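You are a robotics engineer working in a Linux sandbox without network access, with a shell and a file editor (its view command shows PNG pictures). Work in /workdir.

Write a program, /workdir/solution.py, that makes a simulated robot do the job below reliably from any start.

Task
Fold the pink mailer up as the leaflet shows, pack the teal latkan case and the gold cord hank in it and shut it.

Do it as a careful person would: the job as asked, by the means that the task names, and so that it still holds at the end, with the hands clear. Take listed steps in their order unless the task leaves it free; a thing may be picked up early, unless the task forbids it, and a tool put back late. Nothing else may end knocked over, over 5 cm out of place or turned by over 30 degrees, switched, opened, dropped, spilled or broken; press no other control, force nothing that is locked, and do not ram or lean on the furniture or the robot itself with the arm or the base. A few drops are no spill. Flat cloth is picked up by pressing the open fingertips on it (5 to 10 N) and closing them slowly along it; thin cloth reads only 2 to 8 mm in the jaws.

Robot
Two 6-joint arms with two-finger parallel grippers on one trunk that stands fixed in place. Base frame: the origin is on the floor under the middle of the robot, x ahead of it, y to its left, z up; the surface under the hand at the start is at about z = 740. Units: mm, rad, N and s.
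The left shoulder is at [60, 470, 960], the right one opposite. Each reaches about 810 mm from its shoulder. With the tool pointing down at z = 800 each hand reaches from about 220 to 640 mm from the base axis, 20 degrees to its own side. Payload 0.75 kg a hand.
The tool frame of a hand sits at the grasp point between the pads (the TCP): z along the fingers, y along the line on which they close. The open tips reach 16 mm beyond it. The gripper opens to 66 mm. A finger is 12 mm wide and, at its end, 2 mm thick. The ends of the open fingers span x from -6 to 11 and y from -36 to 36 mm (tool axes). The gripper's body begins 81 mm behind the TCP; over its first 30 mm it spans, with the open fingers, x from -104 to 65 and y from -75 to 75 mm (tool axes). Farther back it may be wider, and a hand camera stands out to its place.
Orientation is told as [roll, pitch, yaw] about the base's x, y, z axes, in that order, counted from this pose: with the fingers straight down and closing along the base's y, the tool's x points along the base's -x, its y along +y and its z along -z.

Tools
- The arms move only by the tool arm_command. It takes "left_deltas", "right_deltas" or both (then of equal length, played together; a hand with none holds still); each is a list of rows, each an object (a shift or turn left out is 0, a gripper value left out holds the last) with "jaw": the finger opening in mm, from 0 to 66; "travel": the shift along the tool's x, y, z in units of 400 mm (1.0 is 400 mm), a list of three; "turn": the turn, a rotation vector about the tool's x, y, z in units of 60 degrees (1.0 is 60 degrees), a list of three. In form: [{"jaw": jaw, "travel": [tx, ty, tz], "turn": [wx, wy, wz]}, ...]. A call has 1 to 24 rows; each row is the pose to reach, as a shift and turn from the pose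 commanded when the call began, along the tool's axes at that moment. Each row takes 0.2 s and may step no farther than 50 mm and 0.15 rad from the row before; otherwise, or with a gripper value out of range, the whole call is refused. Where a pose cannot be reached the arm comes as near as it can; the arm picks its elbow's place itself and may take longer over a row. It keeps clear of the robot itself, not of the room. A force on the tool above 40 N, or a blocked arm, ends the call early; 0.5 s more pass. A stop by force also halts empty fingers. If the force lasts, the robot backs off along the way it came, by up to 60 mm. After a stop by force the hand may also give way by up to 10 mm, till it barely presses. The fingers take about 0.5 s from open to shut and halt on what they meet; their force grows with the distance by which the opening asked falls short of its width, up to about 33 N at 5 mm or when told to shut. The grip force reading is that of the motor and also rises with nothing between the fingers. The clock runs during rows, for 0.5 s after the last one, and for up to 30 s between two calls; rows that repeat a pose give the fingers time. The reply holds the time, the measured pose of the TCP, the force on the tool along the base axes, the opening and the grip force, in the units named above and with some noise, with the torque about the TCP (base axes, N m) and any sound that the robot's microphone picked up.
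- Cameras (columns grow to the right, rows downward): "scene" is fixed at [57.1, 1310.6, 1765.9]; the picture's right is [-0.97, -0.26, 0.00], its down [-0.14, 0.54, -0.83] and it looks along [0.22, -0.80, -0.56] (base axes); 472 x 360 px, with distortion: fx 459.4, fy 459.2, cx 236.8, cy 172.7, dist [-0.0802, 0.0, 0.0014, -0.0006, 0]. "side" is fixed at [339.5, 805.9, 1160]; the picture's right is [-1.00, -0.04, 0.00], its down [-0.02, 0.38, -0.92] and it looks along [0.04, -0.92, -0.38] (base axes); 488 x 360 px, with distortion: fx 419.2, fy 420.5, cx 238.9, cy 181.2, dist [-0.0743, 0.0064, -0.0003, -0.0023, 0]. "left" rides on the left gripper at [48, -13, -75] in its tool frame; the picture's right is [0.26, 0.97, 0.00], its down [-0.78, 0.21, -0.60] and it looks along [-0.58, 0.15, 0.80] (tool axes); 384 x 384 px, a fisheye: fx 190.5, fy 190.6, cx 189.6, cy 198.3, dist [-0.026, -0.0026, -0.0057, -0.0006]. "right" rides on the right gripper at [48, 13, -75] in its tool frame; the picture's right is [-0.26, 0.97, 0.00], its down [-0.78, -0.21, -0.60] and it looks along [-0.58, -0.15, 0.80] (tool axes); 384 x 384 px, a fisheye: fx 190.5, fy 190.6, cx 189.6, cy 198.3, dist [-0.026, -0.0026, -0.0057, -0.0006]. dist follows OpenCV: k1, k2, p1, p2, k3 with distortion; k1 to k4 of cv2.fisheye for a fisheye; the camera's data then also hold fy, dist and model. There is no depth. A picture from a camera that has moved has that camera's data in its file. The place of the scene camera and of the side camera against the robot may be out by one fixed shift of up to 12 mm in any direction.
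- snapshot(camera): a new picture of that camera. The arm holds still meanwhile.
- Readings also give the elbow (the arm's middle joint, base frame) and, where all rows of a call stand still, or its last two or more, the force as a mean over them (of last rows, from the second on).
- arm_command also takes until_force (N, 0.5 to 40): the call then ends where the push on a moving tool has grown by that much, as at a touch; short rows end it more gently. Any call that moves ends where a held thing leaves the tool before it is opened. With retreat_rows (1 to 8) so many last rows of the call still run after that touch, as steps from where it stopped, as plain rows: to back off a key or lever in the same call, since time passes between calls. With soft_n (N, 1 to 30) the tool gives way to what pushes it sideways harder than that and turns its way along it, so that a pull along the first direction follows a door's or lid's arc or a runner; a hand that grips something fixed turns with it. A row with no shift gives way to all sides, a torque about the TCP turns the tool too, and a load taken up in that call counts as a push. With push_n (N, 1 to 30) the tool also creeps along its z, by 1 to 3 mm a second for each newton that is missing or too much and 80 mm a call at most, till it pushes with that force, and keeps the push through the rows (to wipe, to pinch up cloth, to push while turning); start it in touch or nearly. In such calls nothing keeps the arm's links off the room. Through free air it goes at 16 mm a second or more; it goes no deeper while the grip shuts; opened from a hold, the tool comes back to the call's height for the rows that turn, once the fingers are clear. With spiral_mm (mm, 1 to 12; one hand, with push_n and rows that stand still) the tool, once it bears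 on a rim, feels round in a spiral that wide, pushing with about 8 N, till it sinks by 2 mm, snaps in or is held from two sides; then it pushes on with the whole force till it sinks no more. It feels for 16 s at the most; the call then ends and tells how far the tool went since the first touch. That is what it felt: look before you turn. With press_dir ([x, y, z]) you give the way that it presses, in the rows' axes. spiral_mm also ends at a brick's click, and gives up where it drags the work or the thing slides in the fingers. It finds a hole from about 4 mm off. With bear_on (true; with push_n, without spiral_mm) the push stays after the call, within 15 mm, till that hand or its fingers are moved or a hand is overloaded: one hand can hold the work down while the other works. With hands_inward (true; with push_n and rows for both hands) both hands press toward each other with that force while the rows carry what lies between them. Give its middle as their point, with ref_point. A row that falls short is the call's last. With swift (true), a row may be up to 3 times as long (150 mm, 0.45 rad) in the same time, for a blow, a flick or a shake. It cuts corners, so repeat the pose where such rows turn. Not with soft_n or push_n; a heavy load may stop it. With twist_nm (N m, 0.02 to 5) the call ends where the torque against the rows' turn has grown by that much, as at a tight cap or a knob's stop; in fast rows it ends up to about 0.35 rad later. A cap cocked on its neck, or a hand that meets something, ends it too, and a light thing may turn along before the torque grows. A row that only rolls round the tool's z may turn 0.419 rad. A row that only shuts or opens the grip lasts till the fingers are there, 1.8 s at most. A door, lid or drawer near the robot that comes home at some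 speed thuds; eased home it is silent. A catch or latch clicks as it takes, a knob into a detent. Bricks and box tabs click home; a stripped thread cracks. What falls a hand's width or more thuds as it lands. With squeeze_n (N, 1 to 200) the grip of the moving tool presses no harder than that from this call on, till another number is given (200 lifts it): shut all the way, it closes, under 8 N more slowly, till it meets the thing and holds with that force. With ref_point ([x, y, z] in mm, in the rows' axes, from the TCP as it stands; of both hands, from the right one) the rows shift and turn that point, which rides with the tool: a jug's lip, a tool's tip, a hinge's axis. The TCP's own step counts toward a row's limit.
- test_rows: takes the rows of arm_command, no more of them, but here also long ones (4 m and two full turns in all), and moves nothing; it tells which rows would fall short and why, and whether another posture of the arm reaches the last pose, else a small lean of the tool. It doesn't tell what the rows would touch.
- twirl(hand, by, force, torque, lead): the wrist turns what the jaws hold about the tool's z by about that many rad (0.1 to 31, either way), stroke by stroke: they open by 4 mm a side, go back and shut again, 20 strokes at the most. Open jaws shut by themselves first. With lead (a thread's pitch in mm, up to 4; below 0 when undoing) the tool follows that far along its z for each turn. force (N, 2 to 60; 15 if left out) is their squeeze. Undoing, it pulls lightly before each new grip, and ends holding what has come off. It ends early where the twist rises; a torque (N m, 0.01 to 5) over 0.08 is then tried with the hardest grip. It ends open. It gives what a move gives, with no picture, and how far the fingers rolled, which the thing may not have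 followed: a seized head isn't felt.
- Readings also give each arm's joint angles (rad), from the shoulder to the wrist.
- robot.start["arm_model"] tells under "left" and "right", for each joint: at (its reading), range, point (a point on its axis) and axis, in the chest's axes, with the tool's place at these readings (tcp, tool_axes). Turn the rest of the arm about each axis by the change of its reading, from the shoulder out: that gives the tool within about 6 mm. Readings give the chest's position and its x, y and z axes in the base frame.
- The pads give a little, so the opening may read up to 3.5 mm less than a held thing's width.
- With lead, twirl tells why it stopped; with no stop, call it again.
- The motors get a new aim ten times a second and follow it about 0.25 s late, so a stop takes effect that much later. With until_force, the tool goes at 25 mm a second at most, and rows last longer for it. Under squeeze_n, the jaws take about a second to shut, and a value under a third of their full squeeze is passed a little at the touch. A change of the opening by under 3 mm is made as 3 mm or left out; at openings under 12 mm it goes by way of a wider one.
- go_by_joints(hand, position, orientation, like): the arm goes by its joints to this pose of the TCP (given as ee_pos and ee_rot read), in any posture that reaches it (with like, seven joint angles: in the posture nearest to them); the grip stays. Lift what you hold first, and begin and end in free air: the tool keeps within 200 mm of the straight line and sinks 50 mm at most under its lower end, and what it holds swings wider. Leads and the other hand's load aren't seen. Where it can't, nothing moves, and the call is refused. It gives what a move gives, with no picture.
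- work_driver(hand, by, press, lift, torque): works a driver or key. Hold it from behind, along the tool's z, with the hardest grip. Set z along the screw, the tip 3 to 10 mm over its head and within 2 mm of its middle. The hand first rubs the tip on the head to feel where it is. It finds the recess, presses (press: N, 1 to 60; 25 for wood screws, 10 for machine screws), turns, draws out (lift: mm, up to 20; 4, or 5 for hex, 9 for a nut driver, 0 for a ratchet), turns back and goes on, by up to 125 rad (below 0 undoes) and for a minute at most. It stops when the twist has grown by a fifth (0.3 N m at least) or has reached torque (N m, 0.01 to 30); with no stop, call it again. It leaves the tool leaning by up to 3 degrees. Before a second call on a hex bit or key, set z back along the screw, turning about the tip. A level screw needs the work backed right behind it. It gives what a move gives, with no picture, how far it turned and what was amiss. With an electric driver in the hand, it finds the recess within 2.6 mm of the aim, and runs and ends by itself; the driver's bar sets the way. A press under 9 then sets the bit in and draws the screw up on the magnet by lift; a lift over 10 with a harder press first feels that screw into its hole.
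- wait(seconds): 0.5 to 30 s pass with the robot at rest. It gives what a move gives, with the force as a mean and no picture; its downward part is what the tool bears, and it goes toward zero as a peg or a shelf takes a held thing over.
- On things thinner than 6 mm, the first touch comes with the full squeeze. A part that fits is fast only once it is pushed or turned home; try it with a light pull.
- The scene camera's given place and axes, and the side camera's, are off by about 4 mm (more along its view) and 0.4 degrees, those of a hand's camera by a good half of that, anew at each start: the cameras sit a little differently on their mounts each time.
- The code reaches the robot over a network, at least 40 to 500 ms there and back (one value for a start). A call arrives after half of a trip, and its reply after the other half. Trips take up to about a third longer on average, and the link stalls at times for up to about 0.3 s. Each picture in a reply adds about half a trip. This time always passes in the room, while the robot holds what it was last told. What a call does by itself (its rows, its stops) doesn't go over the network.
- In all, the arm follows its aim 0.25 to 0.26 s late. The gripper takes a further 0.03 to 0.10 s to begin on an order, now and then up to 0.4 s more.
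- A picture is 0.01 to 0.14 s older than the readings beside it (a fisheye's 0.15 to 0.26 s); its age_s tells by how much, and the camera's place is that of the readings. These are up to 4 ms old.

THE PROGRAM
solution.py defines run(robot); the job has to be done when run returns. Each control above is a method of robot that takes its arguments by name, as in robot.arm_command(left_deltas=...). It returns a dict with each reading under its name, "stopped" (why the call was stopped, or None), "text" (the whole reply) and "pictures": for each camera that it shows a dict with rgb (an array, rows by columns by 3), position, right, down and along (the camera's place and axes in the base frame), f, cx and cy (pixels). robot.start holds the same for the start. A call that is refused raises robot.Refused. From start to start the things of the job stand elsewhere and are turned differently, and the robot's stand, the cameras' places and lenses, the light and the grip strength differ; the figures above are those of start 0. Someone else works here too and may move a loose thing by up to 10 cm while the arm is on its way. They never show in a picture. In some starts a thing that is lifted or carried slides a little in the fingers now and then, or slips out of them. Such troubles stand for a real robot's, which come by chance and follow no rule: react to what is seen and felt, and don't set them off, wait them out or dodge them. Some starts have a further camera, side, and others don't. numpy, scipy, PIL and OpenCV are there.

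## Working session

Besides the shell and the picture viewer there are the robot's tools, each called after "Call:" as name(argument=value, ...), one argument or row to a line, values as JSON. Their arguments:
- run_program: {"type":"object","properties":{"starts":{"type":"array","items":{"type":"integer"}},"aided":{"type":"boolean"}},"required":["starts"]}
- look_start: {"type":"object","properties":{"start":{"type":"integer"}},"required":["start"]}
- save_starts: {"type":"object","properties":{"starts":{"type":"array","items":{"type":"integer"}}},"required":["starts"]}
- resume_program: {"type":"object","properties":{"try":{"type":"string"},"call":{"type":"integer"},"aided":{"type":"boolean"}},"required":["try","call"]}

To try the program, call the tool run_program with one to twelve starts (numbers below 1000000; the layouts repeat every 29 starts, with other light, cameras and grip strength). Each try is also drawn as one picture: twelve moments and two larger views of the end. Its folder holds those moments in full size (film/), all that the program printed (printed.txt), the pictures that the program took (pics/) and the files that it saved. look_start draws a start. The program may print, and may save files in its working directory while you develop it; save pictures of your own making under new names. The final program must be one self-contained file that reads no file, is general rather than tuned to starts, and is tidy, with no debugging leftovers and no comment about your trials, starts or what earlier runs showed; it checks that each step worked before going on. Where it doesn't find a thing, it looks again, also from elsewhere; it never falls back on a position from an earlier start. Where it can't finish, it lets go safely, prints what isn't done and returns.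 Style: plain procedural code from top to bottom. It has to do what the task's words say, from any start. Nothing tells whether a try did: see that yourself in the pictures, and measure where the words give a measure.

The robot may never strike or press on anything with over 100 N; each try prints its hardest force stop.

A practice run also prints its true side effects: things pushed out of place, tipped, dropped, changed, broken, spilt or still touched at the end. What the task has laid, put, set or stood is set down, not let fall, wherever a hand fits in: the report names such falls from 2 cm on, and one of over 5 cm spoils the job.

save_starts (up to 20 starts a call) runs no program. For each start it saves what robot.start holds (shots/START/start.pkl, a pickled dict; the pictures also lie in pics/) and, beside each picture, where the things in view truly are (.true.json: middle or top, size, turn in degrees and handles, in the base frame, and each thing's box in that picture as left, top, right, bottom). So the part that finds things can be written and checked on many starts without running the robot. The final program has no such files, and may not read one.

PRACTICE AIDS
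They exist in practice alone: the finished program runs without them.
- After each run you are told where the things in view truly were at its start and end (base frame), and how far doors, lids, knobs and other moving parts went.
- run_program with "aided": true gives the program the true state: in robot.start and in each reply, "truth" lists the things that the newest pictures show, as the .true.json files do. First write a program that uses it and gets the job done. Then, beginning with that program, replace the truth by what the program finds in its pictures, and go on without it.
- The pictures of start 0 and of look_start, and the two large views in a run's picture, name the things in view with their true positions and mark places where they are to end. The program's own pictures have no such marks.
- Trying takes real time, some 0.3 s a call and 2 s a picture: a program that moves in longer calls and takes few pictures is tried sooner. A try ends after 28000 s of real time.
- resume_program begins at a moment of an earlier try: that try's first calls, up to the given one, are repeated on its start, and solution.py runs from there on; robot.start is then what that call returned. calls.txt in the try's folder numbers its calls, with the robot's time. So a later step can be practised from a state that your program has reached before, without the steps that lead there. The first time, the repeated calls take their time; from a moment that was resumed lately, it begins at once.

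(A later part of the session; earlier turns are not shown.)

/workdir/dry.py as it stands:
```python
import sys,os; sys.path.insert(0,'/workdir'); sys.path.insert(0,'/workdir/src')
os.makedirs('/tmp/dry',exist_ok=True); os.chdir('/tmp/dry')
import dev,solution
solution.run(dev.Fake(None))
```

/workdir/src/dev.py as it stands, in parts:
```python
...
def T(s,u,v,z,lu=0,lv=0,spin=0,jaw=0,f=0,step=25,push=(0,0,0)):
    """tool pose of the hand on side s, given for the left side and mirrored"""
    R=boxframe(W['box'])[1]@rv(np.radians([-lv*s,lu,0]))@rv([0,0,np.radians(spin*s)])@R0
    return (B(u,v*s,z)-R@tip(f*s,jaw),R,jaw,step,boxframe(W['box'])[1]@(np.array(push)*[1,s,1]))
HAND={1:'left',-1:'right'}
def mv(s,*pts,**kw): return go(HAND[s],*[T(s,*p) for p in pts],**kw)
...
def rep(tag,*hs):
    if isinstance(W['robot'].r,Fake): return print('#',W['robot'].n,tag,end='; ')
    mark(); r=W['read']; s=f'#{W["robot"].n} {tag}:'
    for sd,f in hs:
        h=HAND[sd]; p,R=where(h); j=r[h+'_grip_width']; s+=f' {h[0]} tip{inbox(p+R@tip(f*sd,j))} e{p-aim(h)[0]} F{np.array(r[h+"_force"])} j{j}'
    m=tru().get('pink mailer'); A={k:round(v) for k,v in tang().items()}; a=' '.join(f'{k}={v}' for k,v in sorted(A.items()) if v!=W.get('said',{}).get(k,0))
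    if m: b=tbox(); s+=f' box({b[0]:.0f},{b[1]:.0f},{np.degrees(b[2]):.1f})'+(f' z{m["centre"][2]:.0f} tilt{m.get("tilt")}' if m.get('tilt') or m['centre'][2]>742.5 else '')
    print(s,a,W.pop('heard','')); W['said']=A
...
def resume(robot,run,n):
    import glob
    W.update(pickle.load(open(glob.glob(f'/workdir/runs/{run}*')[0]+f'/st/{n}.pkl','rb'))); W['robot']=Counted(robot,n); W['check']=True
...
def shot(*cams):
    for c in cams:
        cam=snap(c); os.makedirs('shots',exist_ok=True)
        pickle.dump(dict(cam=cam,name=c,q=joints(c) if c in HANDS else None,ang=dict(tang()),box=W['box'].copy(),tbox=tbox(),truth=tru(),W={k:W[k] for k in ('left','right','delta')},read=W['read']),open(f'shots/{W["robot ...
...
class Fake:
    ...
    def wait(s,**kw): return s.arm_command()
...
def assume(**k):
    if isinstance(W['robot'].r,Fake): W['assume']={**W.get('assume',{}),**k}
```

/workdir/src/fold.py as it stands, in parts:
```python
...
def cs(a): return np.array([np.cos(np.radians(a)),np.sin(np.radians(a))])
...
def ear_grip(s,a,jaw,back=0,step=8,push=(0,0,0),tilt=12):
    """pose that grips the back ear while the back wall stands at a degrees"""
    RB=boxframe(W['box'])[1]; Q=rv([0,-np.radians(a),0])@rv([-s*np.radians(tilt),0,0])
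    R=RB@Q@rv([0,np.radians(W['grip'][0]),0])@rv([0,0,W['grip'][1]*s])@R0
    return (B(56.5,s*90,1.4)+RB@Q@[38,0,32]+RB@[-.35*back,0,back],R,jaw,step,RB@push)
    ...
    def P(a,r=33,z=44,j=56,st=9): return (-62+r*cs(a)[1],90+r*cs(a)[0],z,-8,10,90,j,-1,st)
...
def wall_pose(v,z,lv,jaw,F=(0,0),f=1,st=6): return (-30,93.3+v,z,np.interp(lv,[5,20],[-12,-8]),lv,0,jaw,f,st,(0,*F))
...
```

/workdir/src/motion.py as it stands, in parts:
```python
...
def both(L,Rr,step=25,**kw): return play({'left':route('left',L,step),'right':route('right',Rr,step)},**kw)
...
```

Call:
resume_program(
  try="029_start18",
  call=145,
  aided=true,
)

```text
start 18: the program ran to its end; ended at 603 s after 21 calls; force stops 0; side effects: order box is still touched; order box left side is still touched; order box left inner is still touched; picture: runs/045_start18/film.png
truly, at the start (base frame, mm): pink mailer middle [314.0, 49.0, 741.0], turned -91.0 degrees; teal latkan case middle [396.0, 345.0, 749.0], turned 25.0 degrees; pink mailer inside top [318.0, 49.0, 743.0], turned -91.0 degrees; gold cord hank middle [410.0, -287.0, 748.0], turned -156.0 degrees; pink mailer left back ear middle [404.0, 162.0, 741.0], turned to 0.0 degrees (shut 90.0, open 0.0); pink mailer left outer wall middle [317.0, 174.0, 741.0], turned to -0.0 degrees (shut 90.0, open 0.0); pink mailer left wall top middle [318.0, 209.0, 741.0], turned to 0.0 degrees (shut 90.0, open 0.0); pink mailer left inner wall middle [319.0, 243.0, 741.0], turned to 0.0 degrees (shut 90.0, open 0.0); pink mailer left lid wing middle [492.0, 150.0, 741.0], turned to 0.0 degrees (shut 90.0, open 0.0); pink mailer back wall middle [402.0, 47.0, 741.0], turned to -0.0 degrees (shut 90.0, open 0.0); pink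 mailer left front ear middle [231.0, 166.0, 741.0], turned to -0.0 degrees (shut 90.0, open 0.0); pink mailer lid middle [489.0, 45.0, 741.0], turned to -0.0 degrees (shut 90.0, open 0.0); pink mailer right outer wall middle [311.0, -76.0, 741.0], turned to -0.0 degrees (shut 90.0, open 0.0); pink mailer right wall top middle [310.0, -111.0, 741.0], turned to 0.0 degrees (shut 90.0, open 0.0); pink mailer right front ear middle [225.0, -64.0, 741.0], turned to -0.0 degrees (shut 90.0, open 0.0); pink mailer right inner wall middle [309.0, -145.0, 741.0], turned to 0.0 degrees (shut 90.0, open 0.0)
truly, at the end (base frame, mm): pink mailer middle [391.0, 8.0, 741.0], turned -77.0 degrees; teal latkan case middle [396.0, 345.0, 749.0], turned 25.0 degrees; pink mailer inside top [395.0, 9.0, 743.0], turned -77.0 degrees; gold cord hank middle [410.0, -287.0, 748.0], turned -156.0 degrees; pink mailer left front ear middle [335.0, 86.0, 775.0], turned to 93.9 degrees (shut 90.0, open 0.0); pink mailer left wall top middle [371.0, 95.0, 806.0], turned to 62.1 degrees (shut 90.0, open 0.0); pink mailer left inner wall middle [374.0, 81.0, 779.0], turned to 96.3 degrees (shut 90.0, open 0.0); pink mailer left outer wall middle [370.0, 98.0, 773.0], turned to 91.0 degrees (shut 90.0, open 0.0); pink mailer left back ear middle [407.0, 103.0, 776.0], turned to 94.0 degrees (shut 90.0, open 0.0); pink mailer back wall middle [452.0, 22.0, 773.0], turned to 79.8 degrees (shut 90.0, open 0.0); pink mailer front wall middle [331.0, -6.0, 772.0], turned to 80.2 degrees (shut 90.0, open 0.0); pink mailer left lid wing middle [443.0, 128.0, 858.0], turned to 0.0 degrees (shut 90.0, open 0.0); pink mailer lid middle [467.0, 26.0, 858.0], turned to -0.6 degrees (shut 90.0, open 0.0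); pink mailer right front ear middle [374.0, -84.0, 775.0], turned to 100.1 degrees (shut 90.0, open 0.0); pink mailer right back ear middle [449.0, -74.0, 776.0], turned to 83.0 degrees (shut 90.0, open 0.0); pink mailer right outer wall middle [420.0, -114.0, 742.0], turned to 0.0 degrees (shut 90.0, open 0.0)
truly, parts that move: pink mailer left back ear turns from 90 (shut) to 0 (open) degrees: 0 at the start, 0 to 104.6 on the way, 94 at the end; pink mailer left outer wall turns from 90 (shut) to 0 (open) degrees: -0 at the start, -0 to 91.2 on the way, 91 at the end; pink mailer left wall top turns from 90 (shut) to 0 (open) degrees: 0 at the start, 0 to 62.1 on the way, 62.1 at the end; pink mailer left inner wall turns from 90 (shut) to 0 (open) degrees: 0 at the start, 0 to 130.1 on the way, 96.3 at the end; pink mailer left lid wing turns from 90 (shut) to 0 (open) degrees: 0 at the start, 0 to 0 on the way, 0 at the end; pink mailer back wall turns from 90 (shut) to 0 (open) degrees: -0 at the start, -0 to 85.6 on the way, 79.8 at the end; pink mailer left front ear turns from 90 (shut) to 0 (open) degrees: -0 at the start, -0 to 100.3 on the way, 93.9 at the end; pink mailer lid turns from 90 (shut) to 0 (open) degrees: -0 at the start, -0.8 to -0 on the way, -0.6 at the end
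 2.8] j58.5 box(365,-4,-3.0) bearL=105 innerL=53 outerL=91 topL=12 
#149 down: l tip[-29.8  95.7  32.1] e[ 0.3 -0.8  0.1] F[-3.4  4.2  2.5] j61.5 box(364,-4,-3.3) bearL=104 innerL=92 topL=16 
#150 closing: l tip[-30.   96.5  29.5] e[ 0.2  0.2 -2.6] F[ 1.  -3.4 -0.9] j49.8 box(364,-4,-3.3) bearL=102 fearL=99 innerL=108 outerL=90 topL=14 
#151 closing: l tip[-30.2  95.3  31.1] e[-0.2 -1.2 -0.7] F[ 2.7 -7.4 -1.4] j38.7 box(364,-4,-3.3) bearL=93 fearL=89 innerL=120 outerL=88 topL=10 
#152 closing: l tip[-30.3  92.9  33.1] e[-0.4 -2.7  1. ] F[ 2.2 -7.6 -2.6] j24.9 box(364,-4,-3.4) bearL=92 fearL=90 fearR=99 front=80 innerL=130 outerL=90 topL=18 
#153 hooked: l tip[-29.8  93.5  32.2] e[ 0.  -0.5  0.6] F[-3.5  1.8  0.6] j21.9 box(364,-4,-3.4) innerL=129 topL=24 

   near at #154 of 4 rows: {'r fing-fearR': (-1, 0)}
#154 open: l tip[-29.2  93.6  32.4] e[ 0.7 -0.1  0.6] F[-0.7  1.4  3.3] j21.0 box(365,-4,-3.2) back=81 bearL=90 bearR=83 innerL=127 topL=28 
#155 released: l tip[-29.2  93.6  32.4] e[ 0.7 -0.1  0.6] F[-1.4  1.7  4.3] j21.0 box(366,-3,-3.0) topL=29 

   near at #156 of 18 rows: {'r rail-fearR': (2, 17)}
#156 in: r tip[12.3 50.3 32.7] e[ 0.4  0.3 -0.3] F[-3.8 -3.6  1. ] j42.9 r tip[13.4 13.9 10. ] e[ 0.4  0.3 -0.3] F[-3.8 -3.6  1. ] j42.9 box(366,-4,-3.2) back=80 fearR=101 innerL=126 topL=30 

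   near at #158 of 8 rows: {'hands fing': (1, 7), 'r rail-fearR': (4, 0)}
#158 nudged: r tip[18.6 78.1 26.6] e[ 6.3 -5.4 -1.9] F[ -2.5 -13.7   4.1] j41.7 r tip[19.3 42.5  4.8] e[ 6.3 -5.4 -1.9] F[ -2.5 -13.7   4.1] j41.7 box(391,8,13.1) back=78 fearR=100 innerL=125 

   near at #159 of 4 rows: {'hands fing': (2, 0)}
#159 planted: r tip[19.6 77.9 25.7] e[ 7.2 -5.6  1.1] F[ 4.1 -4.2 22.6] j41.7 r tip[20.2 42.5  3.7] e[ 7.2 -5.6  1.1] F[ 4.1 -4.2 22.6] j41.7 box(391,9,13.3) topL=31 

   near at #160 of 8 rows: {'hands fing': (2, 0)}
#160 touch: l tip[-32.5  95.4  29.2] e[-2.2  1.4 -3.3] F[-3.1  3.8 10.5] j36.9 box(392,8,13.4)  
#162 press: l tip[-33.3  95.3  30.8] e[-2.7  1.3 -0.5] F[-0.7 10.5 29.2] j34.8 box(391,8,13.3) back=79 innerL=122 topL=34 
#163 press: l tip[-32.2  95.2  33.6] e[-1.8  0.6  2.6] F[-8.1 14.4 25.6] j31.8 box(391,8,13.3) bearL=91 fearL=92 innerL=117 outerL=91 topL=40 
#164 press: l tip[-32.5  95.7  33.3] e[-2.1  0.3  2.8] F[-6.7 14.7 32.1] j30.9 box(391,8,13.3) bearL=92 innerL=105 outerL=90 topL=54 
#165 press: l tip[-32.2  95.6  33.2] e[-1.9 -0.7  3.3] F[-6.5 13.6 35.1] j30.0 box(391,8,13.3) back=80 bearL=94 fearL=94 innerL=97 outerL=91 topL=61
```

```bash
cd /workdir
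cp solution.py /tmp/s045.py; cat > solution.py <<'E'
import sys; sys.path.insert(0,'/workdir/src')
from fold import *
def run(robot):
    resume(robot,'045',155); s=1; P=wall_pose; o=HAND[-s]
    gap=lambda l:6.2*cs(l)[0]+37*cs(l)[1]-.1*(37*cs(l)[0]-6*cs(l)[1])
    N=lambda z,j,F=0,st=15,lv=30,v=36:(9,-v,z,-8,lv,-179,j,-1,st,(0,0,-F))
    mv(-s,N(105,0,v=-30),N(95,0,v=20),N(10,0,v=30),N(2.8,0,0,4),N(2.8,0,18,4)); rep('planted',(-s,-1))
    mv(s,P(-1,33,30,26,(-3,0)))
    for js in ((8,16,24,32,38),(44,48),(52,55)): mv(-s,*[N(2.8,j,18) for j in js]); rep('spread',(-s,1),(-s,-1))
    W['robot'].wait(seconds=4); rep('dwell',(s,1))
    mv(s,*[P(-1,34,l,gap(l)+7,(-4,0)) for l in (36,44,54)],P(-1,35,56,33,(-6,-8))); rep('touch',(s,1)); shot('side')
    for lv,j,F in ((56,31,20),(54,29,28),(50,25,32),(46,22,34)):
        mv(s,*[P(-1,34,lv,j,(-8,-F))]*7); rep('press',(s,1))
        if W.get('clicks',0): break
    else:
        mv(-s,N(2.8,52,18,lv=24)); rep('rock',(-s,1))
    shot('side')
E
python3 dry.py | grep -E "near|Error"
```

```text
   near at #156 of 25 rows: {'r rail-fearR': (-2, 18)}
   near at #159 of 5 rows: {'r rail-fearR': (3, 0), 'hands rail': (11, 4)}
   near at #160 of 2 rows: {'hands fing': (4, 1)}
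   near at #161 of 2 rows: {'hands fing': (-2, 1)}
   near at #163 of 8 rows: {'hands fing': (-3, 0)}
   near at #169 of 2 rows: {'hands fing': (11, 1)}
```

Call:
resume_program(
  try="045_start18",
  call=155,
  aided=true,
)

```text
start 18: the program ran to its end; ended at 615 s after 16 calls; force stops 0; side effects: order box is still touched; order box left side is still touched; order box left inner is still touched; picture: runs/046_start18/film.png
truly, at the start (base frame, mm): pink mailer middle [314.0, 49.0, 741.0], turned -91.0 degrees; teal latkan case middle [396.0, 345.0, 749.0], turned 25.0 degrees; pink mailer inside top [318.0, 49.0, 743.0], turned -91.0 degrees; gold cord hank middle [410.0, -287.0, 748.0], turned -156.0 degrees; pink mailer left back ear middle [404.0, 162.0, 741.0], turned to 0.0 degrees (shut 90.0, open 0.0); pink mailer left outer wall middle [317.0, 174.0, 741.0], turned to -0.0 degrees (shut 90.0, open 0.0); pink mailer left wall top middle [318.0, 209.0, 741.0], turned to 0.0 degrees (shut 90.0, open 0.0); pink mailer left inner wall middle [319.0, 243.0, 741.0], turned to 0.0 degrees (shut 90.0, open 0.0); pink mailer left lid wing middle [492.0, 150.0, 741.0], turned to 0.0 degrees (shut 90.0, open 0.0); pink mailer back wall middle [402.0, 47.0, 741.0], turned to -0.0 degrees (shut 90.0, open 0.0); pink mailer left front ear middle [231.0, 166.0, 741.0], turned to -0.0 degrees (shut 90.0, open 0.0); pink mailer lid middle [489.0, 45.0, 741.0], turned to -0.0 degrees (shut 90.0, open 0.0); pink mailer right outer wall middle [311.0, -76.0, 741.0], turned to -0.0 degrees (shut 90.0, open 0.0); pink mailer right wall top middle [310.0, -111.0, 741.0], turned to 0.0 degrees (shut 90.0, open 0.0); pink mailer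 right front ear middle [225.0, -64.0, 741.0], turned to -0.0 degrees (shut 90.0, open 0.0); pink mailer right inner wall middle [309.0, -145.0, 741.0], turned to 0.0 degrees (shut 90.0, open 0.0)
truly, at the end (base frame, mm): pink mailer middle [372.0, 2.0, 741.0], turned -91.0 degrees; teal latkan case middle [396.0, 345.0, 749.0], turned 25.0 degrees; pink mailer inside top [376.0, 2.0, 743.0], turned -91.0 degrees; gold cord hank middle [410.0, -287.0, 748.0], turned -156.0 degrees; pink mailer left front ear middle [337.0, 93.0, 775.0], turned to 89.6 degrees (shut 90.0, open 0.0); pink mailer left wall top middle [374.0, 92.0, 807.0], turned to 47.9 degrees (shut 90.0, open 0.0); pink mailer left inner wall middle [374.0, 83.0, 779.0], turned to 119.5 degrees (shut 90.0, open 0.0); pink mailer left outer wall middle [374.0, 95.0, 773.0], turned to 90.1 degrees (shut 90.0, open 0.0); pink mailer left back ear middle [411.0, 91.0, 776.0], turned to 89.6 degrees (shut 90.0, open 0.0); pink mailer back wall middle [434.0, 0.0, 773.0], turned to 80.0 degrees (shut 90.0, open 0.0); pink mailer front wall middle [310.0, 3.0, 772.0], turned to 80.3 degrees (shut 90.0, open 0.0); pink mailer lid middle [449.0, 0.0, 858.0], turned to -0.4 degrees (shut 90.0, open 0.0); pink mailer left lid wing middle [452.0, 105.0, 858.0], turned to 0.0 degrees (shut 90.0, open 0.0); pink mailer right front ear middle [333.0, -85.0, 775.0], turned to 95.7 degrees (shut 90.0, open 0.0); pink mailer right back ear middle [407.0, -92.0, 776.0], turned to 83.0 degrees (shut 90.0, open 0.0); pink mailer right outer wall middle [369.0, -123.0, 742.0], turned to 0.2 degrees (shut 90.0, open 0.0)
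truly, parts that move: pink mailer left back ear turns from 90 (shut) to 0 (open) degrees: 0 at the start, 0 to 104.6 on the way, 89.6 at the end; pink mailer left outer wall turns from 90 (shut) to 0 (open) degrees: -0 at the start, -0 to 91.2 on the way, 90.1 at the end; pink mailer left wall top turns from 90 (shut) to 0 (open) degrees: 0 at the start, 0 to 48 on the way, 47.9 at the end; pink mailer left inner wall turns from 90 (shut) to 0 (open) degrees: 0 at the start, 0 to 130.1 on the way, 119.5 at the end; pink mailer left lid wing turns from 90 (shut) to 0 (open) degrees: 0 at the start, 0 to 0 on the way, 0 at the end; pink mailer back wall turns from 90 (shut) to 0 (open) degrees: -0 at the start, -0 to 85.6 on the way, 80 at the end; pink mailer left front ear turns from 90 (shut) to 0 (open) degrees: -0 at the start, -0 to 100.3 on the way, 89.6 at the end; pink mailer lid turns from 90 (shut) to 0 (open) degrees: -0 at the start, -0.8 to -0 on the way, -0.4 at the end

   near at #156 of 25 rows: {'r rail-fearR': (-2, 18)}
#157 planted: r tip[ 9.5 35.7  4. ] e[ 0.4 -0.3  1.1] F[ 8.7  9.9 19.8] j0.0 box(366,-4,-2.9) back=80 fearR=96 innerL=126 topL=31 

   near at #159 of 5 rows: {'r rail-fearR': (5, 0), 'hands rail': (11, 4)}
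STOPPED stopped in row 4 (left hand): the held thing left the tool; the comman
#160 spread: r tip[ 8.8 54.7 14.1] e[ 0.3 -7.5 -3.6] F[ -5.5 -13.7  17.7] j22.8 r tip[ 9.3 34.8  3.1] e[ 0.3 -7.5 -3.6] F[ -5.5 -13.7  17.7] j22.8 box(366,-4,-3.6) back=78 lid=0 topL=21 

   near at #161 of 2 rows: {'hands fing': (4, 1)}
#161 spread: r tip[ 9.7 56.4 14. ] e[  1.2 -10.2  -6.1] F[ -6.2 -17.1  17.7] j23.1 r tip[10.2 36.   3. ] e[  1.2 -10.2  -6.1] F[ -6.2 -17.1  17.7] j23.1 box(367,-2,-3.7) innerL=127 

   near at #162 of 2 rows: {'hands fing': (-2, 1)}
#162 spread: r tip[11.9 58.  15. ] e[  3.3 -11.7  -6.8] F[ -6.6 -18.7  18.2] j23.4 r tip[12.4 37.4  4. ] e[  3.3 -11.7  -6.8] F[ -6.6 -18.7  18.2] j23.4 box(368,-1,-3.4)  
#163 dwell: l tip[-26.1  97.6  33. ] e[3.9 4.5 0.4] F[ 0.8  7.1 -6.1] j27.6 box(369,0,-3.3)  

   near at #164 of 8 rows: {'hands fing': (-3, 0)}
#164 touch: l tip[-26.9  97.8  33.6] e[ 3.1  4.9 -0.9] F[ 1.2 12.8  3.9] j34.2 box(370,0,-3.3) innerL=128 
#166 press: l tip[-29.3  97.9  30.1] e[ 0.9  4.6 -2.9] F[ 3.5  6.2 12.6] j33.3 box(370,0,-3.3)  
#167 press: l tip[-30.9  98.6  27.8] e[-0.3  4.5 -4. ] F[ 7.   3.5 18.8] j34.5 box(372,2,-1.5) back=79 innerL=122 topL=40 
#168 press: l tip[-29.8  99.2  29.3] e[ 0.3  4.4 -2.3] F[-3.  16.3 19.3] j31.2 box(372,2,-1.5) innerL=121 topL=44 
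#169 press: l tip[-30.1  99.2  31.2] e[-0.   4.3 -0.5] F[-2.5 15.2 21.4] j28.5 box(372,2,-1.5) back=80 innerL=119 topL=47 

   near at #170 of 2 rows: {'hands fing': (11, 1), 'r fing-innerL': (0, 1)}
#170 rock: r tip[11.9 78.7 23.5] e[ 3.1 -3.9 -0. ] F[-1.  -5.9 14.4] j50.1 box(372,2,-1.5) topL=48
```

```bash
cd /workdir
cat > solution.py <<'E'
import sys; sys.path.insert(0,'/workdir/src')
from fold import *
def run(robot):
    resume(robot,'029',156); s=1; o=HAND[-s]
    def P(v,z,lv,jaw,F=(0,0),u=-30): return (u,)+wall_pose(v,z,lv,jaw,F)[1:]
    gap=lambda l:6.2*cs(l)[0]+37*cs(l)[1]-.1*(37*cs(l)[0]-6*cs(l)[1])
    mv(s,P(-1,27,0,16),*[P(0,34,l,gap(l)+6) for l in (6,14,24,34,44,54)],P(1,36,57,38,u=-24)); rep('back',(s,1))
    mv(s,*[P(0,35,57,31,(-3,-12),-24)]*4); rep('touch',(s,1))
    go(o,ear_grip(-s,88,0),ear_grip(-s,86,20),ear_grip(-s,86,20)); rep('open',(s,1)); go(o,ear_grip(-s,86,20,60,20)); rep('released',(s,1))
    N=lambda v,z,F=0,st=15,lv=28,j=44:(6,-v,z+j*cs(lv)[1],-8,lv,-179,j,1,st,(0,0,-F))
    mv(-s,N(-20,90),N(25,85),N(38,45),N(45,24,0,8)); rep('in',(-s,1),(-s,-1))
    mv(-s,N(56,16,0,6),N(68,9,0,6),N(80,6,0,5)); rep('nudged',(-s,1),(-s,-1))
    mv(-s,N(80.5,2.8,0,3),N(80.5,2.8,16,3)); rep('planted',(-s,1),(-s,-1))
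    mv(-s,*[N(84,2.8,16,j=48)]*2); rep('spread',(-s,1),(-s,-1)); shot('side')
    for lv,j,F in ((56,29,20),(54,27,28),(50,24,32),(46,21,34)):
        mv(s,*[P(-1,34,lv,j,(-7,-F),-24)]*7); rep('press',(s,1))
        if W.get('clicks',0): break
    else:
        mv(-s,N(84,2.8,16,lv=21,j=46)); rep('rock',(-s,1))
    shot('side')
E
python3 dry.py | grep -E "near|Error"
```

```text
   near at #159 of 4 rows: {'r fing-fearR': (0, 0)}
   near at #170 of 2 rows: {'hands fing': (8, 1), 'r fing-innerL': (-2, 1)}
```

Call:
resume_program(
  try="029_start18",
  call=156,
  aided=true,
)

```text
start 18: the program ran to its end; ended at 612 s after 15 calls; force stops 0; side effects: order box is still touched; order box left side is still touched; order box left roll is still touched; order box left inner is still touched; picture: runs/047_start18/film.png
truly, at the start (base frame, mm): pink mailer middle [314.0, 49.0, 741.0], turned -91.0 degrees; teal latkan case middle [396.0, 345.0, 749.0], turned 25.0 degrees; pink mailer inside top [318.0, 49.0, 743.0], turned -91.0 degrees; gold cord hank middle [410.0, -287.0, 748.0], turned -156.0 degrees; pink mailer left back ear middle [404.0, 162.0, 741.0], turned to 0.0 degrees (shut 90.0, open 0.0); pink mailer left outer wall middle [317.0, 174.0, 741.0], turned to -0.0 degrees (shut 90.0, open 0.0); pink mailer left wall top middle [318.0, 209.0, 741.0], turned to 0.0 degrees (shut 90.0, open 0.0); pink mailer left inner wall middle [319.0, 243.0, 741.0], turned to 0.0 degrees (shut 90.0, open 0.0); pink mailer left lid wing middle [492.0, 150.0, 741.0], turned to 0.0 degrees (shut 90.0, open 0.0); pink mailer back wall middle [402.0, 47.0, 741.0], turned to -0.0 degrees (shut 90.0, open 0.0); pink mailer left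 front ear middle [231.0, 166.0, 741.0], turned to -0.0 degrees (shut 90.0, open 0.0); pink mailer lid middle [489.0, 45.0, 741.0], turned to -0.0 degrees (shut 90.0, open 0.0); pink mailer right outer wall middle [311.0, -76.0, 741.0], turned to -0.0 degrees (shut 90.0, open 0.0); pink mailer right wall top middle [310.0, -111.0, 741.0], turned to 0.0 degrees (shut 90.0, open 0.0); pink mailer right front ear middle [225.0, -64.0, 741.0], turned to -0.0 degrees (shut 90.0, open 0.0); pink mailer right inner wall middle [309.0, -145.0, 741.0], turned to 0.0 degrees (shut 90.0, open 0.0)
truly, at the end (base frame, mm): pink mailer middle [365.0, 0.0, 742.0], turned -90.0 degrees; teal latkan case middle [396.0, 345.0, 749.0], turned 25.0 degrees; pink mailer inside top [369.0, 0.0, 743.0], turned -90.0 degrees; gold cord hank middle [410.0, -287.0, 748.0], turned -156.0 degrees; pink mailer left wall top middle [365.0, 91.0, 806.0], turned to 74.0 degrees (shut 90.0, open 0.0); pink mailer left front ear middle [329.0, 90.0, 775.0], turned to 89.3 degrees (shut 90.0, open 0.0); pink mailer left outer wall middle [365.0, 94.0, 773.0], turned to 89.1 degrees (shut 90.0, open 0.0); pink mailer left inner wall middle [365.0, 82.0, 776.0], turned to 95.5 degrees (shut 90.0, open 0.0); pink mailer left back ear middle [401.0, 91.0, 775.0], turned to 89.3 degrees (shut 90.0, open 0.0); pink mailer back wall middle [426.0, 0.0, 773.0], turned to 81.9 degrees (shut 90.0, open 0.0); pink mailer front wall middle [305.0, 0.0, 773.0], turned to 82.0 degrees (shut 90.0, open 0.0); pink mailer left lid wing middle [439.0, 106.0, 858.0], turned to 0.0 degrees (shut 90.0, open 0.0); pink mailer lid middle [439.0, 1.0, 859.0], turned to -0.8 degrees (shut 90.0, open 0.0); pink mailer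 right front ear middle [329.0, -86.0, 776.0], turned to 98.9 degrees (shut 90.0, open 0.0); pink mailer right back ear middle [402.0, -93.0, 776.0], turned to 82.9 degrees (shut 90.0, open 0.0); pink mailer right outer wall middle [366.0, -125.0, 743.0], turned to 0.1 degrees (shut 90.0, open 0.0)
truly, parts that move: pink mailer left back ear turns from 90 (shut) to 0 (open) degrees: 0 at the start, 0 to 92.2 on the way, 89.3 at the end; pink mailer left outer wall turns from 90 (shut) to 0 (open) degrees: -0 at the start, -0 to 90.5 on the way, 89.1 at the end; pink mailer left wall top turns from 90 (shut) to 0 (open) degrees: 0 at the start, 0 to 74 on the way, 74 at the end; pink mailer left inner wall turns from 90 (shut) to 0 (open) degrees: 0 at the start, 0 to 122.5 on the way, 95.5 at the end; pink mailer left lid wing turns from 90 (shut) to 0 (open) degrees: 0 at the start, 0 to 0 on the way, 0 at the end; pink mailer back wall turns from 90 (shut) to 0 (open) degrees: -0 at the start, -0 to 85.6 on the way, 81.9 at the end; pink mailer left front ear turns from 90 (shut) to 0 (open) degrees: -0 at the start, -0 to 90 on the way, 89.3 at the end; pink mailer lid turns from 90 (shut) to 0 (open) degrees: -0 at the start, -0.8 to -0 on the way, -0.8 at the end
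#157 back: l tip[-20.7  94.2  36.8] e[ 3.  -0.2  0.7] F[-3.2  2.6  2.6] j37.8 box(363,-3,-3.0) back=86 fearL=89 innerL=73 outerL=89 topL=28 
#158 touch: l tip[-23.9  95.8  32. ] e[ 0.3  2.  -2.3] F[ 3.9 -2.8  8. ] j32.4 box(362,-4,-3.0) bearL=92 innerL=94 outerL=87 topL=45 

   near at #159 of 4 rows: {'r fing-fearR': (-1, 0)}
#159 open: l tip[-24.6  95.3  31.9] e[-0.4  1.4 -2.3] F[ 3.9 -0.8 10.2] j32.7 box(363,-3,-2.0) back=80 bearL=89 bearR=83 innerL=93 
#160 released: l tip[-24.9  95.5  31.7] e[-0.7  1.6 -2.6] F[ 3.7 -1.  10.6] j32.7 box(363,-3,-2.0)  
#161 in: r tip[ 4.8 45.8 43.1] e[-1.   0.9 -1.5] F[-2.9 -3.3  1.1] j43.8 r tip[ 5.6  7.1 22.5] e[-1.   0.9 -1.5] F[-2.9 -3.3  1.1] j43.8 box(362,-3,-2.5) z742 tilt1 topL=46 
#162 nudged: r tip[ 8.1 76.8 25.8] e[ 2.1 -3.  -0.4] F[ -5.6 -10.8   4.4] j43.5 r tip[ 9.  38.2  5.8] e[ 2.1 -3.  -0.4] F[ -5.6 -10.8   4.4] j43.5 box(365,-0,0.0) z745 tilt2 bearL=90 fearL=90 innerL=119 outerL=90 
#163 planted: r tip[ 7.6 77.5 23.4] e[ 1.7 -2.   0.5] F[ 5.5  3.4 21.5] j41.7 r tip[ 8.6 40.7  3.9] e[ 1.7 -2.   0.5] F[ 5.5  3.4 21.5] j41.7 box(366,0,0.4) front=81 topL=48 
#164 spread: r tip[ 7.2 80.3 24. ] e[ 1.3 -2.4 -0.3] F[-0.9 -5.5 20.6] j45.0 r tip[ 8.3 40.4  3.3] e[ 1.3 -2.4 -0.3] F[-0.9 -5.5 20.6] j45.0 box(366,0,0.4) innerL=121 topL=50 
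#166 press: l tip[-26.5  96.1  28.7] e[-2.1  2.3 -3.1] F[-3.1 11.7 24.9] j34.2 box(366,0,0.4) back=81 innerL=119 topL=53 
#167 press: l tip[-27.6  96.2  28.8] e[-3.   2.2 -2.7] F[ 1.9  3.7 30.4] j33.3 box(366,0,0.4) innerL=112 topL=60 
#168 press: l tip[-26.6  97.1  30.3] e[-2.3  2.6 -1.3] F[-2.4  8.3 23.3] j30.3 box(366,0,0.4) bearL=89 fearL=89 front=82 innerL=107 topL=66 
#169 press: l tip[-26.3  97.2  31.3] e[-2.2  2.4 -0.2] F[-4.4 11.2 28.5] j27.9 box(366,0,0.4) back=82 innerL=102 outerL=89 topL=70 

   near at #170 of 2 rows: {'hands fing': (8, 1), 'r fing-innerL': (-3, 1)}
#170 rock: r tip[11.8 77.5 19.3] e[ 5.2 -5.8  0.4] F[ -3.1 -12.8  19.5] j44.7 box(366,0,0.2) innerL=97 topL=73
```

```bash
cd /workdir
cp solution.py /tmp/s047.py; cat > solution.py <<'E'
import sys; sys.path.insert(0,'/workdir/src')
from fold import *
def run(robot):
    resume(robot,'047',161); s=1; o=HAND[-s]
    def P(v,z,lv,jaw,F=(0,0),u=-24): return (u,)+wall_pose(v,z,lv,jaw,F)[1:]
    N=lambda v,z,F=(0,0),st=15,lv=28,j=44:(4,-v,z+j*cs(lv)[1],-8,lv,-179,j,1,st,(0,-F[0],-F[1]))
    mv(s,*[P(-1,34,58,30,(-6,-18))]*4); rep('press',(s,1))
    mv(-s,N(56,17,st=6),N(68,13,st=6),N(80,12,(2,0),5)); rep('nudged',(-s,1),(s,1))
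    mv(-s,N(84,11,(8,0),2)); rep('nudged',(-s,1),(s,1))
    for lv,j,F,z,f in ((58,27,26,7,2),(56,24,32,4,5),(52,21,34,2.8,10),(47,19,34,2.8,10)):
        both([T(s,*P(-1,34,lv,j,(-9,-F)))]*7,[T(-s,*N(84,z,(8,f),1))]); rep('press',(s,1),(-s,1))
        if W.get('clicks',0): break
    else:
        W['robot'].wait(seconds=8); rep('dwell',(s,1))
    shot('side')
E
python3 dry.py | grep -E "near|Error"
```

```text
(no output)
```

Call:
resume_program(
  try="047_start18",
  call=161,
  aided=true,
)

```text
start 18: the program ran to its end; ended at 618 s after 9 calls; force stops 0; side effects: order box is still touched; order box left side is still touched; order box left roll is still touched; order box left inner is still touched; picture: runs/048_start18/film.png
truly, at the start (base frame, mm): pink mailer middle [314.0, 49.0, 741.0], turned -91.0 degrees; teal latkan case middle [396.0, 345.0, 749.0], turned 25.0 degrees; pink mailer inside top [318.0, 49.0, 743.0], turned -91.0 degrees; gold cord hank middle [410.0, -287.0, 748.0], turned -156.0 degrees; pink mailer left back ear middle [404.0, 162.0, 741.0], turned to 0.0 degrees (shut 90.0, open 0.0); pink mailer left outer wall middle [317.0, 174.0, 741.0], turned to -0.0 degrees (shut 90.0, open 0.0); pink mailer left wall top middle [318.0, 209.0, 741.0], turned to 0.0 degrees (shut 90.0, open 0.0); pink mailer left inner wall middle [319.0, 243.0, 741.0], turned to 0.0 degrees (shut 90.0, open 0.0); pink mailer left lid wing middle [492.0, 150.0, 741.0], turned to 0.0 degrees (shut 90.0, open 0.0); pink mailer back wall middle [402.0, 47.0, 741.0], turned to -0.0 degrees (shut 90.0, open 0.0); pink mailer left front ear middle [231.0, 166.0, 741.0], turned to -0.0 degrees (shut 90.0, open 0.0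); pink mailer lid middle [489.0, 45.0, 741.0], turned to -0.0 degrees (shut 90.0, open 0.0); pink mailer right outer wall middle [311.0, -76.0, 741.0], turned to -0.0 degrees (shut 90.0, open 0.0); pink mailer right wall top middle [310.0, -111.0, 741.0], turned to 0.0 degrees (shut 90.0, open 0.0); pink mailer right front ear middle [225.0, -64.0, 741.0], turned to -0.0 degrees (shut 90.0, open 0.0); pink mailer right inner wall middle [309.0, -145.0, 741.0], turned to 0.0 degrees (shut 90.0, open 0.0)
truly, at the end (base frame, mm): pink mailer middle [364.0, -1.0, 743.0], turned -91.0 degrees; teal latkan case middle [396.0, 345.0, 749.0], turned 25.0 degrees; pink mailer inside top [368.0, -1.0, 744.0], turned -91.0 degrees; gold cord hank middle [410.0, -287.0, 748.0], turned -156.0 degrees; pink mailer left wall top middle [366.0, 91.0, 806.0], turned to 72.0 degrees (shut 90.0, open 0.0); pink mailer left front ear middle [330.0, 90.0, 775.0], turned to 89.4 degrees (shut 90.0, open 0.0); pink mailer left outer wall middle [366.0, 93.0, 773.0], turned to 89.4 degrees (shut 90.0, open 0.0); pink mailer left inner wall middle [365.0, 83.0, 776.0], turned to 101.9 degrees (shut 90.0, open 0.0); pink mailer left back ear middle [401.0, 89.0, 775.0], turned to 89.4 degrees (shut 90.0, open 0.0); pink mailer back wall middle [425.0, -1.0, 774.0], turned to 82.1 degrees (shut 90.0, open 0.0); pink mailer front wall middle [304.0, 0.0, 774.0], turned to 82.2 degrees (shut 90.0, open 0.0); pink mailer left lid wing middle [439.0, 105.0, 858.0], turned to 0.0 degrees (shut 90.0, open 0.0); pink mailer lid middle [438.0, 0.0, 860.0], turned to -0.7 degrees (shut 90.0, open 0.0); pink mailer right front ear middle [327.0, -86.0, 777.0], turned to 98.9 degrees (shut 90.0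, open 0.0); pink mailer right back ear middle [399.0, -94.0, 778.0], turned to 83.0 degrees (shut 90.0, open 0.0); pink mailer right outer wall middle [363.0, -126.0, 745.0], turned to 0.1 degrees (shut 90.0, open 0.0)
truly, parts that move: pink mailer left back ear turns from 90 (shut) to 0 (open) degrees: 0 at the start, 0 to 92.2 on the way, 89.4 at the end; pink mailer left outer wall turns from 90 (shut) to 0 (open) degrees: -0 at the start, -0 to 90.5 on the way, 89.4 at the end; pink mailer left wall top turns from 90 (shut) to 0 (open) degrees: 0 at the start, 0 to 72 on the way, 72 at the end; pink mailer left inner wall turns from 90 (shut) to 0 (open) degrees: 0 at the start, 0 to 122.5 on the way, 101.9 at the end; pink mailer left lid wing turns from 90 (shut) to 0 (open) degrees: 0 at the start, 0 to 0 on the way, 0 at the end; pink mailer back wall turns from 90 (shut) to 0 (open) degrees: -0 at the start, -0 to 85.6 on the way, 82.1 at the end; pink mailer left front ear turns from 90 (shut) to 0 (open) degrees: -0 at the start, -0 to 90 on the way, 89.4 at the end; pink mailer lid turns from 90 (shut) to 0 (open) degrees: -0 at the start, -0.8 to -0 on the way, -0.7 at the end
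#162 press: l tip[-26.5  94.4  30.3] e[-2.3  1.3 -2.4] F[ 3.6  0.8 14.7] j33.0 box(358,-5,-4.4) z744 tilt1 innerL=94 outerL=88 topL=47 
#163 nudged: r tip[ 3.8 75.6 27.6] e[ 0.  -3.8 -4.3] F[ -5.1 -12.4   3.1] j42.9 l tip[-27.1  94.7  29.6] e[-2.9  1.6 -3.1] F[ 2.3  5.4 14.9] j33.0 box(360,-4,-3.3) z749 tilt5 bearL=90 front=81 innerL=112 outerL=90 topL=55 
#164 nudged: r tip[ 4.5 79.9 27.1] e[ 0.7 -3.3 -3.8] F[ -4.6 -16.8   3.4] j42.3 l tip[-27.7  96.2  27.9] e[-3.4  2.9 -4.6] F[ 1.7  7.5 16.6] j33.6 box(363,-2,-1.2) z749 tilt4 fearL=90 innerL=114 topL=56 
#165 press: l tip[-27.4  96.4  28.2] e[-3.2  2.5 -3.1] F[ 1.9  8.8 29.1] j33.3 r tip[ 4.9 82.6 26.9] e[ 1.2 -0.8 -0.4] F[ -1.2 -13.9  11.1] j42.3 box(364,-1,-0.6) z748 tilt4 back=81 innerL=118 topL=54 
#166 press: l tip[-27.8  97.6  29. ] e[-3.3  3.1 -1.7] F[ 2.9  4.5 28.9] j32.1 r tip[ 5.2 83.2 26.9] e[ 1.4 -0.3  2.3] F[ 1.4 -8.  15.8] j42.6 box(364,-0,-0.4) z747 tilt3 topL=55 
#167 press: l tip[-27.3  96.6  30.8] e[-3.1  1.5  0.4] F[-4.8 15.2 31.1] j30.0 r tip[ 4.9 83.  25.6] e[ 1.  -0.5  2.3] F[ -0.2 -10.6  16.7] j42.6 box(364,-0,-0.6) z745 tilt2 innerL=111 topL=62 
#168 press: l tip[-26.9  96.6  32.5] e[-2.7  1.6  1.5] F[-5.  15.2 27.9] j27.0 r tip[ 5.3 82.4 24.9] e[ 1.3 -0.8  1.7] F[  1.8 -13.9  17.9] j42.0 box(364,-1,-0.6) z743 tilt1 back=82 bearL=89 fearL=89 front=82 innerL=102 outerL=89 topL=72 
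#169 dwell: l tip[-25.6  96.4  32.8] e[-1.5  1.3  1.8] F[-1.6 13.9 27.2] j27.0 box(364,-1,-0.9) z743 tilt1
```

```bash
cd /workdir
cat > solution.py <<'E'
import sys; sys.path.insert(0,'/workdir/src')
from fold import *
def run(robot):
    resume(robot,'029',156); s=1; o=HAND[-s]
    def P(v,z,lv,jaw,F=(0,0),f=1,st=6): return (-32,)+wall_pose(v,z,lv,jaw,F,f,st)[1:]
    mv(s,P(-1,27,0,14),P(0,33,10,15),P(0,36,18,17),P(0,36,25,19),P(0,36,25,19)); rep('back',(s,1)); assume(topL=45,innerL=115)
    go(o,ear_grip(-s,88,0),ear_grip(-s,86,20),ear_grip(-s,86,20)); go(o,ear_grip(-s,86,20,60,20)); rep('released',(s,1))
    N=lambda z,j,F=0,st=15,lv=30,v=28:(9,-v,z,-8,lv,-179,j,-1,st,(0,0,-F))
    mv(-s,N(100,32,v=-30),N(85,32,v=10),N(10,32,v=26),N(2.8,32,0,4),N(2.8,32,20,4)); rep('planted',(-s,-1))
    mv(s,P(0,36,34,28),P(0,36,42,36)); rep('clear',(s,1))
    for js in ((38,44,50),(55,59),(62,62)): mv(-s,*[N(2.8,j,20,lv=27) for j in js]); rep('spread',(-s,1),(-s,-1))
    assume(topL=58,innerL=122)
    mv(s,P(10,46,44,36),P(32,72,50,36,st=12),P(10,90,55,0,st=12),P(-16,78,55,0,st=10),P(-16,68,55,0,st=3)); rep('touch',(s,1)); shot('side')
    for F in (12,22,30):
        mv(s,*[P(-16,66,55,0,(-F*.2,-F))]*7); rep('press',(s,1))
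        if W.get('clicks',0): break
    else:
        for lv,j in ((24,62),(21,59),(18,59)):
            mv(-s,*[N(2.8,j,24,lv=lv)]*4); rep('rock',(-s,1))
            if W.get('clicks',0): break
    shot('side')
E
python3 dry.py | grep -E "near|Error"
```

```text
   near at #158 of 4 rows: {'r fing-fearR': (0, 0)}
   near at #160 of 22 rows: {'hands rail': (11, 14), 'r eye-lid': (3, 18)}
   near at #162 of 3 rows: {'r eye-lid': (5, 0)}
   near at #163 of 2 rows: {'hands fing': (7, 1), 'r eye-lid': (5, 0)}
   near at #164 of 2 rows: {'hands fing': (4, 1), 'r eye-lid': (5, 0)}
   near at #165 of 14 rows: {'hands fing': (9, 0)}
   near at #171 of 4 rows: {'r fing-innerL': (0, 3)}
   near at #172 of 4 rows: {'r fing-innerL': (-4, 3)}
```

Call:
resume_program(
  try="029_start18",
  call=156,
  aided=true,
)

```text
start 18: the program ran to its end; ended at 616 s after 18 calls; force stops 0; side effects: order box is still touched; order box left inner is still touched; order box left roll is still touched; picture: runs/049_start18/film.png
truly, at the start (base frame, mm): pink mailer middle [314.0, 49.0, 741.0], turned -91.0 degrees; teal latkan case middle [396.0, 345.0, 749.0], turned 25.0 degrees; pink mailer inside top [318.0, 49.0, 743.0], turned -91.0 degrees; gold cord hank middle [410.0, -287.0, 748.0], turned -156.0 degrees; pink mailer left back ear middle [404.0, 162.0, 741.0], turned to 0.0 degrees (shut 90.0, open 0.0); pink mailer left outer wall middle [317.0, 174.0, 741.0], turned to -0.0 degrees (shut 90.0, open 0.0); pink mailer left wall top middle [318.0, 209.0, 741.0], turned to 0.0 degrees (shut 90.0, open 0.0); pink mailer left inner wall middle [319.0, 243.0, 741.0], turned to 0.0 degrees (shut 90.0, open 0.0); pink mailer left lid wing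 middle [492.0, 150.0, 741.0], turned to 0.0 degrees (shut 90.0, open 0.0); pink mailer back wall middle [402.0, 47.0, 741.0], turned to -0.0 degrees (shut 90.0, open 0.0); pink mailer left front ear middle [231.0, 166.0, 741.0], turned to -0.0 degrees (shut 90.0, open 0.0); pink mailer lid middle [489.0, 45.0, 741.0], turned to -0.0 degrees (shut 90.0, open 0.0); pink mailer right outer wall middle [311.0, -76.0, 741.0], turned to -0.0 degrees (shut 90.0, open 0.0); pink mailer right wall top middle [310.0, -111.0, 741.0], turned to 0.0 degrees (shut 90.0, open 0.0); pink mailer right front ear middle [225.0, -64.0, 741.0], turned to -0.0 degrees (shut 90.0, open 0.0); pink mailer right inner wall middle [309.0, -145.0, 741.0], turned to 0.0 degrees (shut 90.0, open 0.0)
truly, at the end (base frame, mm): pink mailer middle [360.0, -3.0, 744.0], turned -95.0 degrees; teal latkan case middle [396.0, 345.0, 749.0], turned 25.0 degrees; pink mailer inside top [364.0, -3.0, 746.0], turned -95.0 degrees; gold cord hank middle [410.0, -287.0, 748.0], turned -156.0 degrees; pink mailer left wall top middle [367.0, 89.0, 806.0], turned to 60.0 degrees (shut 90.0, open 0.0); pink mailer left inner wall middle [367.0, 80.0, 778.0], turned to 109.9 degrees (shut 90.0, open 0.0); pink mailer left front ear middle [331.0, 91.0, 775.0], turned to 89.3 degrees (shut 90.0, open 0.0); pink mailer left outer wall middle [368.0, 91.0, 773.0], turned to 89.5 degrees (shut 90.0, open 0.0); pink mailer left back ear middle [404.0, 85.0, 775.0], turned to 89.4 degrees (shut 90.0, open 0.0); pink mailer back wall middle [421.0, -7.0, 775.0], turned to 80.8 degrees (shut 90.0, open 0.0); pink mailer front wall middle [299.0, 3.0, 775.0], turned to 81.2 degrees (shut 90.0, open 0.0); pink mailer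 left lid wing middle [444.0, 99.0, 858.0], turned to 0.0 degrees (shut 90.0, open 0.0); pink mailer lid middle [436.0, -6.0, 861.0], turned to -0.4 degrees (shut 90.0, open 0.0); pink mailer right front ear middle [316.0, -85.0, 780.0], turned to 98.8 degrees (shut 90.0, open 0.0); pink mailer right back ear middle [389.0, -97.0, 781.0], turned to 83.0 degrees (shut 90.0, open 0.0); pink mailer right outer wall middle [350.0, -127.0, 748.0], turned to 0.2 degrees (shut 90.0, open 0.0)
truly, parts that move: pink mailer left back ear turns from 90 (shut) to 0 (open) degrees: 0 at the start, 0 to 92 on the way, 89.4 at the end; pink mailer left outer wall turns from 90 (shut) to 0 (open) degrees: -0 at the start, -0 to 90.6 on the way, 89.5 at the end; pink mailer left wall top turns from 90 (shut) to 0 (open) degrees: 0 at the start, 0 to 60 on the way, 60 at the end; pink mailer left inner wall turns from 90 (shut) to 0 (open) degrees: 0 at the start, 0 to 124.9 on the way, 109.9 at the end; pink mailer left lid wing turns from 90 (shut) to 0 (open) degrees: 0 at the start, 0 to 0 on the way, 0 at the end; pink mailer back wall turns from 90 (shut) to 0 (open) degrees: -0 at the start, -0 to 85.5 on the way, 80.8 at the end; pink mailer left front ear turns from 90 (shut) to 0 (open) degrees: -0 at the start, -0 to 91.9 on the way, 89.3 at the end; pink mailer lid turns from 90 (shut) to 0 (open) degrees: -0 at the start, -0.6 to -0 on the way, -0.4 at the end
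#157 back: l tip[-34.2  94.3  30.8] e[-2.1  0.6 -5.1] F[ 2.1 -5.7  0.4] j19.5 box(362,-3,-2.8) back=86 innerL=120 topL=44 

   near at #158 of 4 rows: {'r fing-fearR': (-1, 0)}
#159 released: l tip[-32.6  95.9  31.8] e[-0.5  2.4 -4.2] F[ 2.5 -2.3  0.1] j19.2 box(364,-2,-3.0) z743 tilt1 back=80 bearR=83 topL=43 

   near at #160 of 22 rows: {'hands rail': (11, 14)}
STOPPED stopped in row 15 (left hand): the held thing left the tool; the comma
#161 planted: r tip[ 7.  28.8  3.7] e[-2.3  0.1  0.3] F[ 5.4  7.4 14.7] j30.0 box(360,-4,-5.0) innerL=119 lid=0 topL=41 
#162 clear: l tip[-27.9  94.6  40.3] e[3.7 0.9 4.6] F[-0.2  2.1 -0.1] j36.9 box(360,-4,-4.8) back=78 bearL=92 fearL=92 innerL=113 outerL=91 topL=38 
#163 spread: r tip[ 5.9 66.8 24.2] e[-2.2 -4.2 -0. ] F[ -5.8 -11.1  21.9] j46.8 r tip[ 6.7 24.7  3.7] e[-2.2 -4.2 -0. ] F[ -5.8 -11.1  21.9] j46.8 box(360,-6,-5.0) bearL=90 fearL=90 innerL=120 outerL=90 topL=41 

   near at #164 of 2 rows: {'hands fing': (7, 1)}
#164 spread: r tip[ 6.3 67.4 23.2] e[-1.9 -7.9 -3. ] F[ -7.9 -15.9  21.6] j47.7 r tip[ 7.1 24.3  2.8] e[-1.9 -7.9 -3. ] F[ -7.9 -15.9  21.6] j47.7 box(360,-6,-5.0) back=79 innerL=122 topL=40 

   near at #165 of 2 rows: {'hands fing': (4, 1)}
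#165 spread: r tip[ 6.3 67.6 23. ] e[-1.9 -9.2 -3.8] F[ -7.3 -15.9  20.7] j48.0 r tip[ 7.  24.2  2.6] e[-1.9 -9.2 -3.8] F[ -7.3 -15.9  20.7] j48.0 box(360,-6,-5.0) innerL=123 topL=39 

   near at #166 of 14 rows: {'hands fing': (9, 0)}
#166 touch: l tip[-28.6  72.5  79. ] e[ 3.2 -4.7 10.8] F[-2.   0.7  1.7] j0.0 box(360,-5,-4.7) innerL=125 topL=37 
#168 press: l tip[-33.4  77.7  66.6] e[-1.4  0.4  0.7] F[ 3.7 -0.5  9. ] j0.0 box(361,-4,-4.8) back=80 front=81 
#169 press: l tip[-33.2  77.6  66.7] e[-1.3  0.4  0.7] F[ 5.7 -3.8 17.1] j0.0 box(360,-4,-4.6)  
#170 press: l tip[-33.4  77.7  66.6] e[-1.4  0.4  0.7] F[ 7.3 -3.9 22.2] j0.0 box(360,-4,-4.6)  
#171 rock: r tip[ 6.2 73.  22.3] e[-2.  -6.2 -2.7] F[-2.4 -5.3 20.4] j50.4 box(360,-4,-4.6) topL=41 

   near at #172 of 4 rows: {'r fing-innerL': (-1, 3)}
#172 rock: r tip[ 5.8 76.7 21.9] e[-2.6 -3.3 -0.5] F[-0.8 -2.9 18.2] j52.5 box(360,-3,-4.4) innerL=123 topL=48 

   near at #173 of 4 rows: {'r fing-innerL': (-4, 3)}
#173 rock: r tip[ 5.9 75.9 20.4] e[-2.2 -6.   0.6] F[ -9.3 -19.7  23.4] j54.6 box(360,-3,-4.6) z744 tilt2 back=81 bearL=89 fearL=89 innerL=112 topL=58
```

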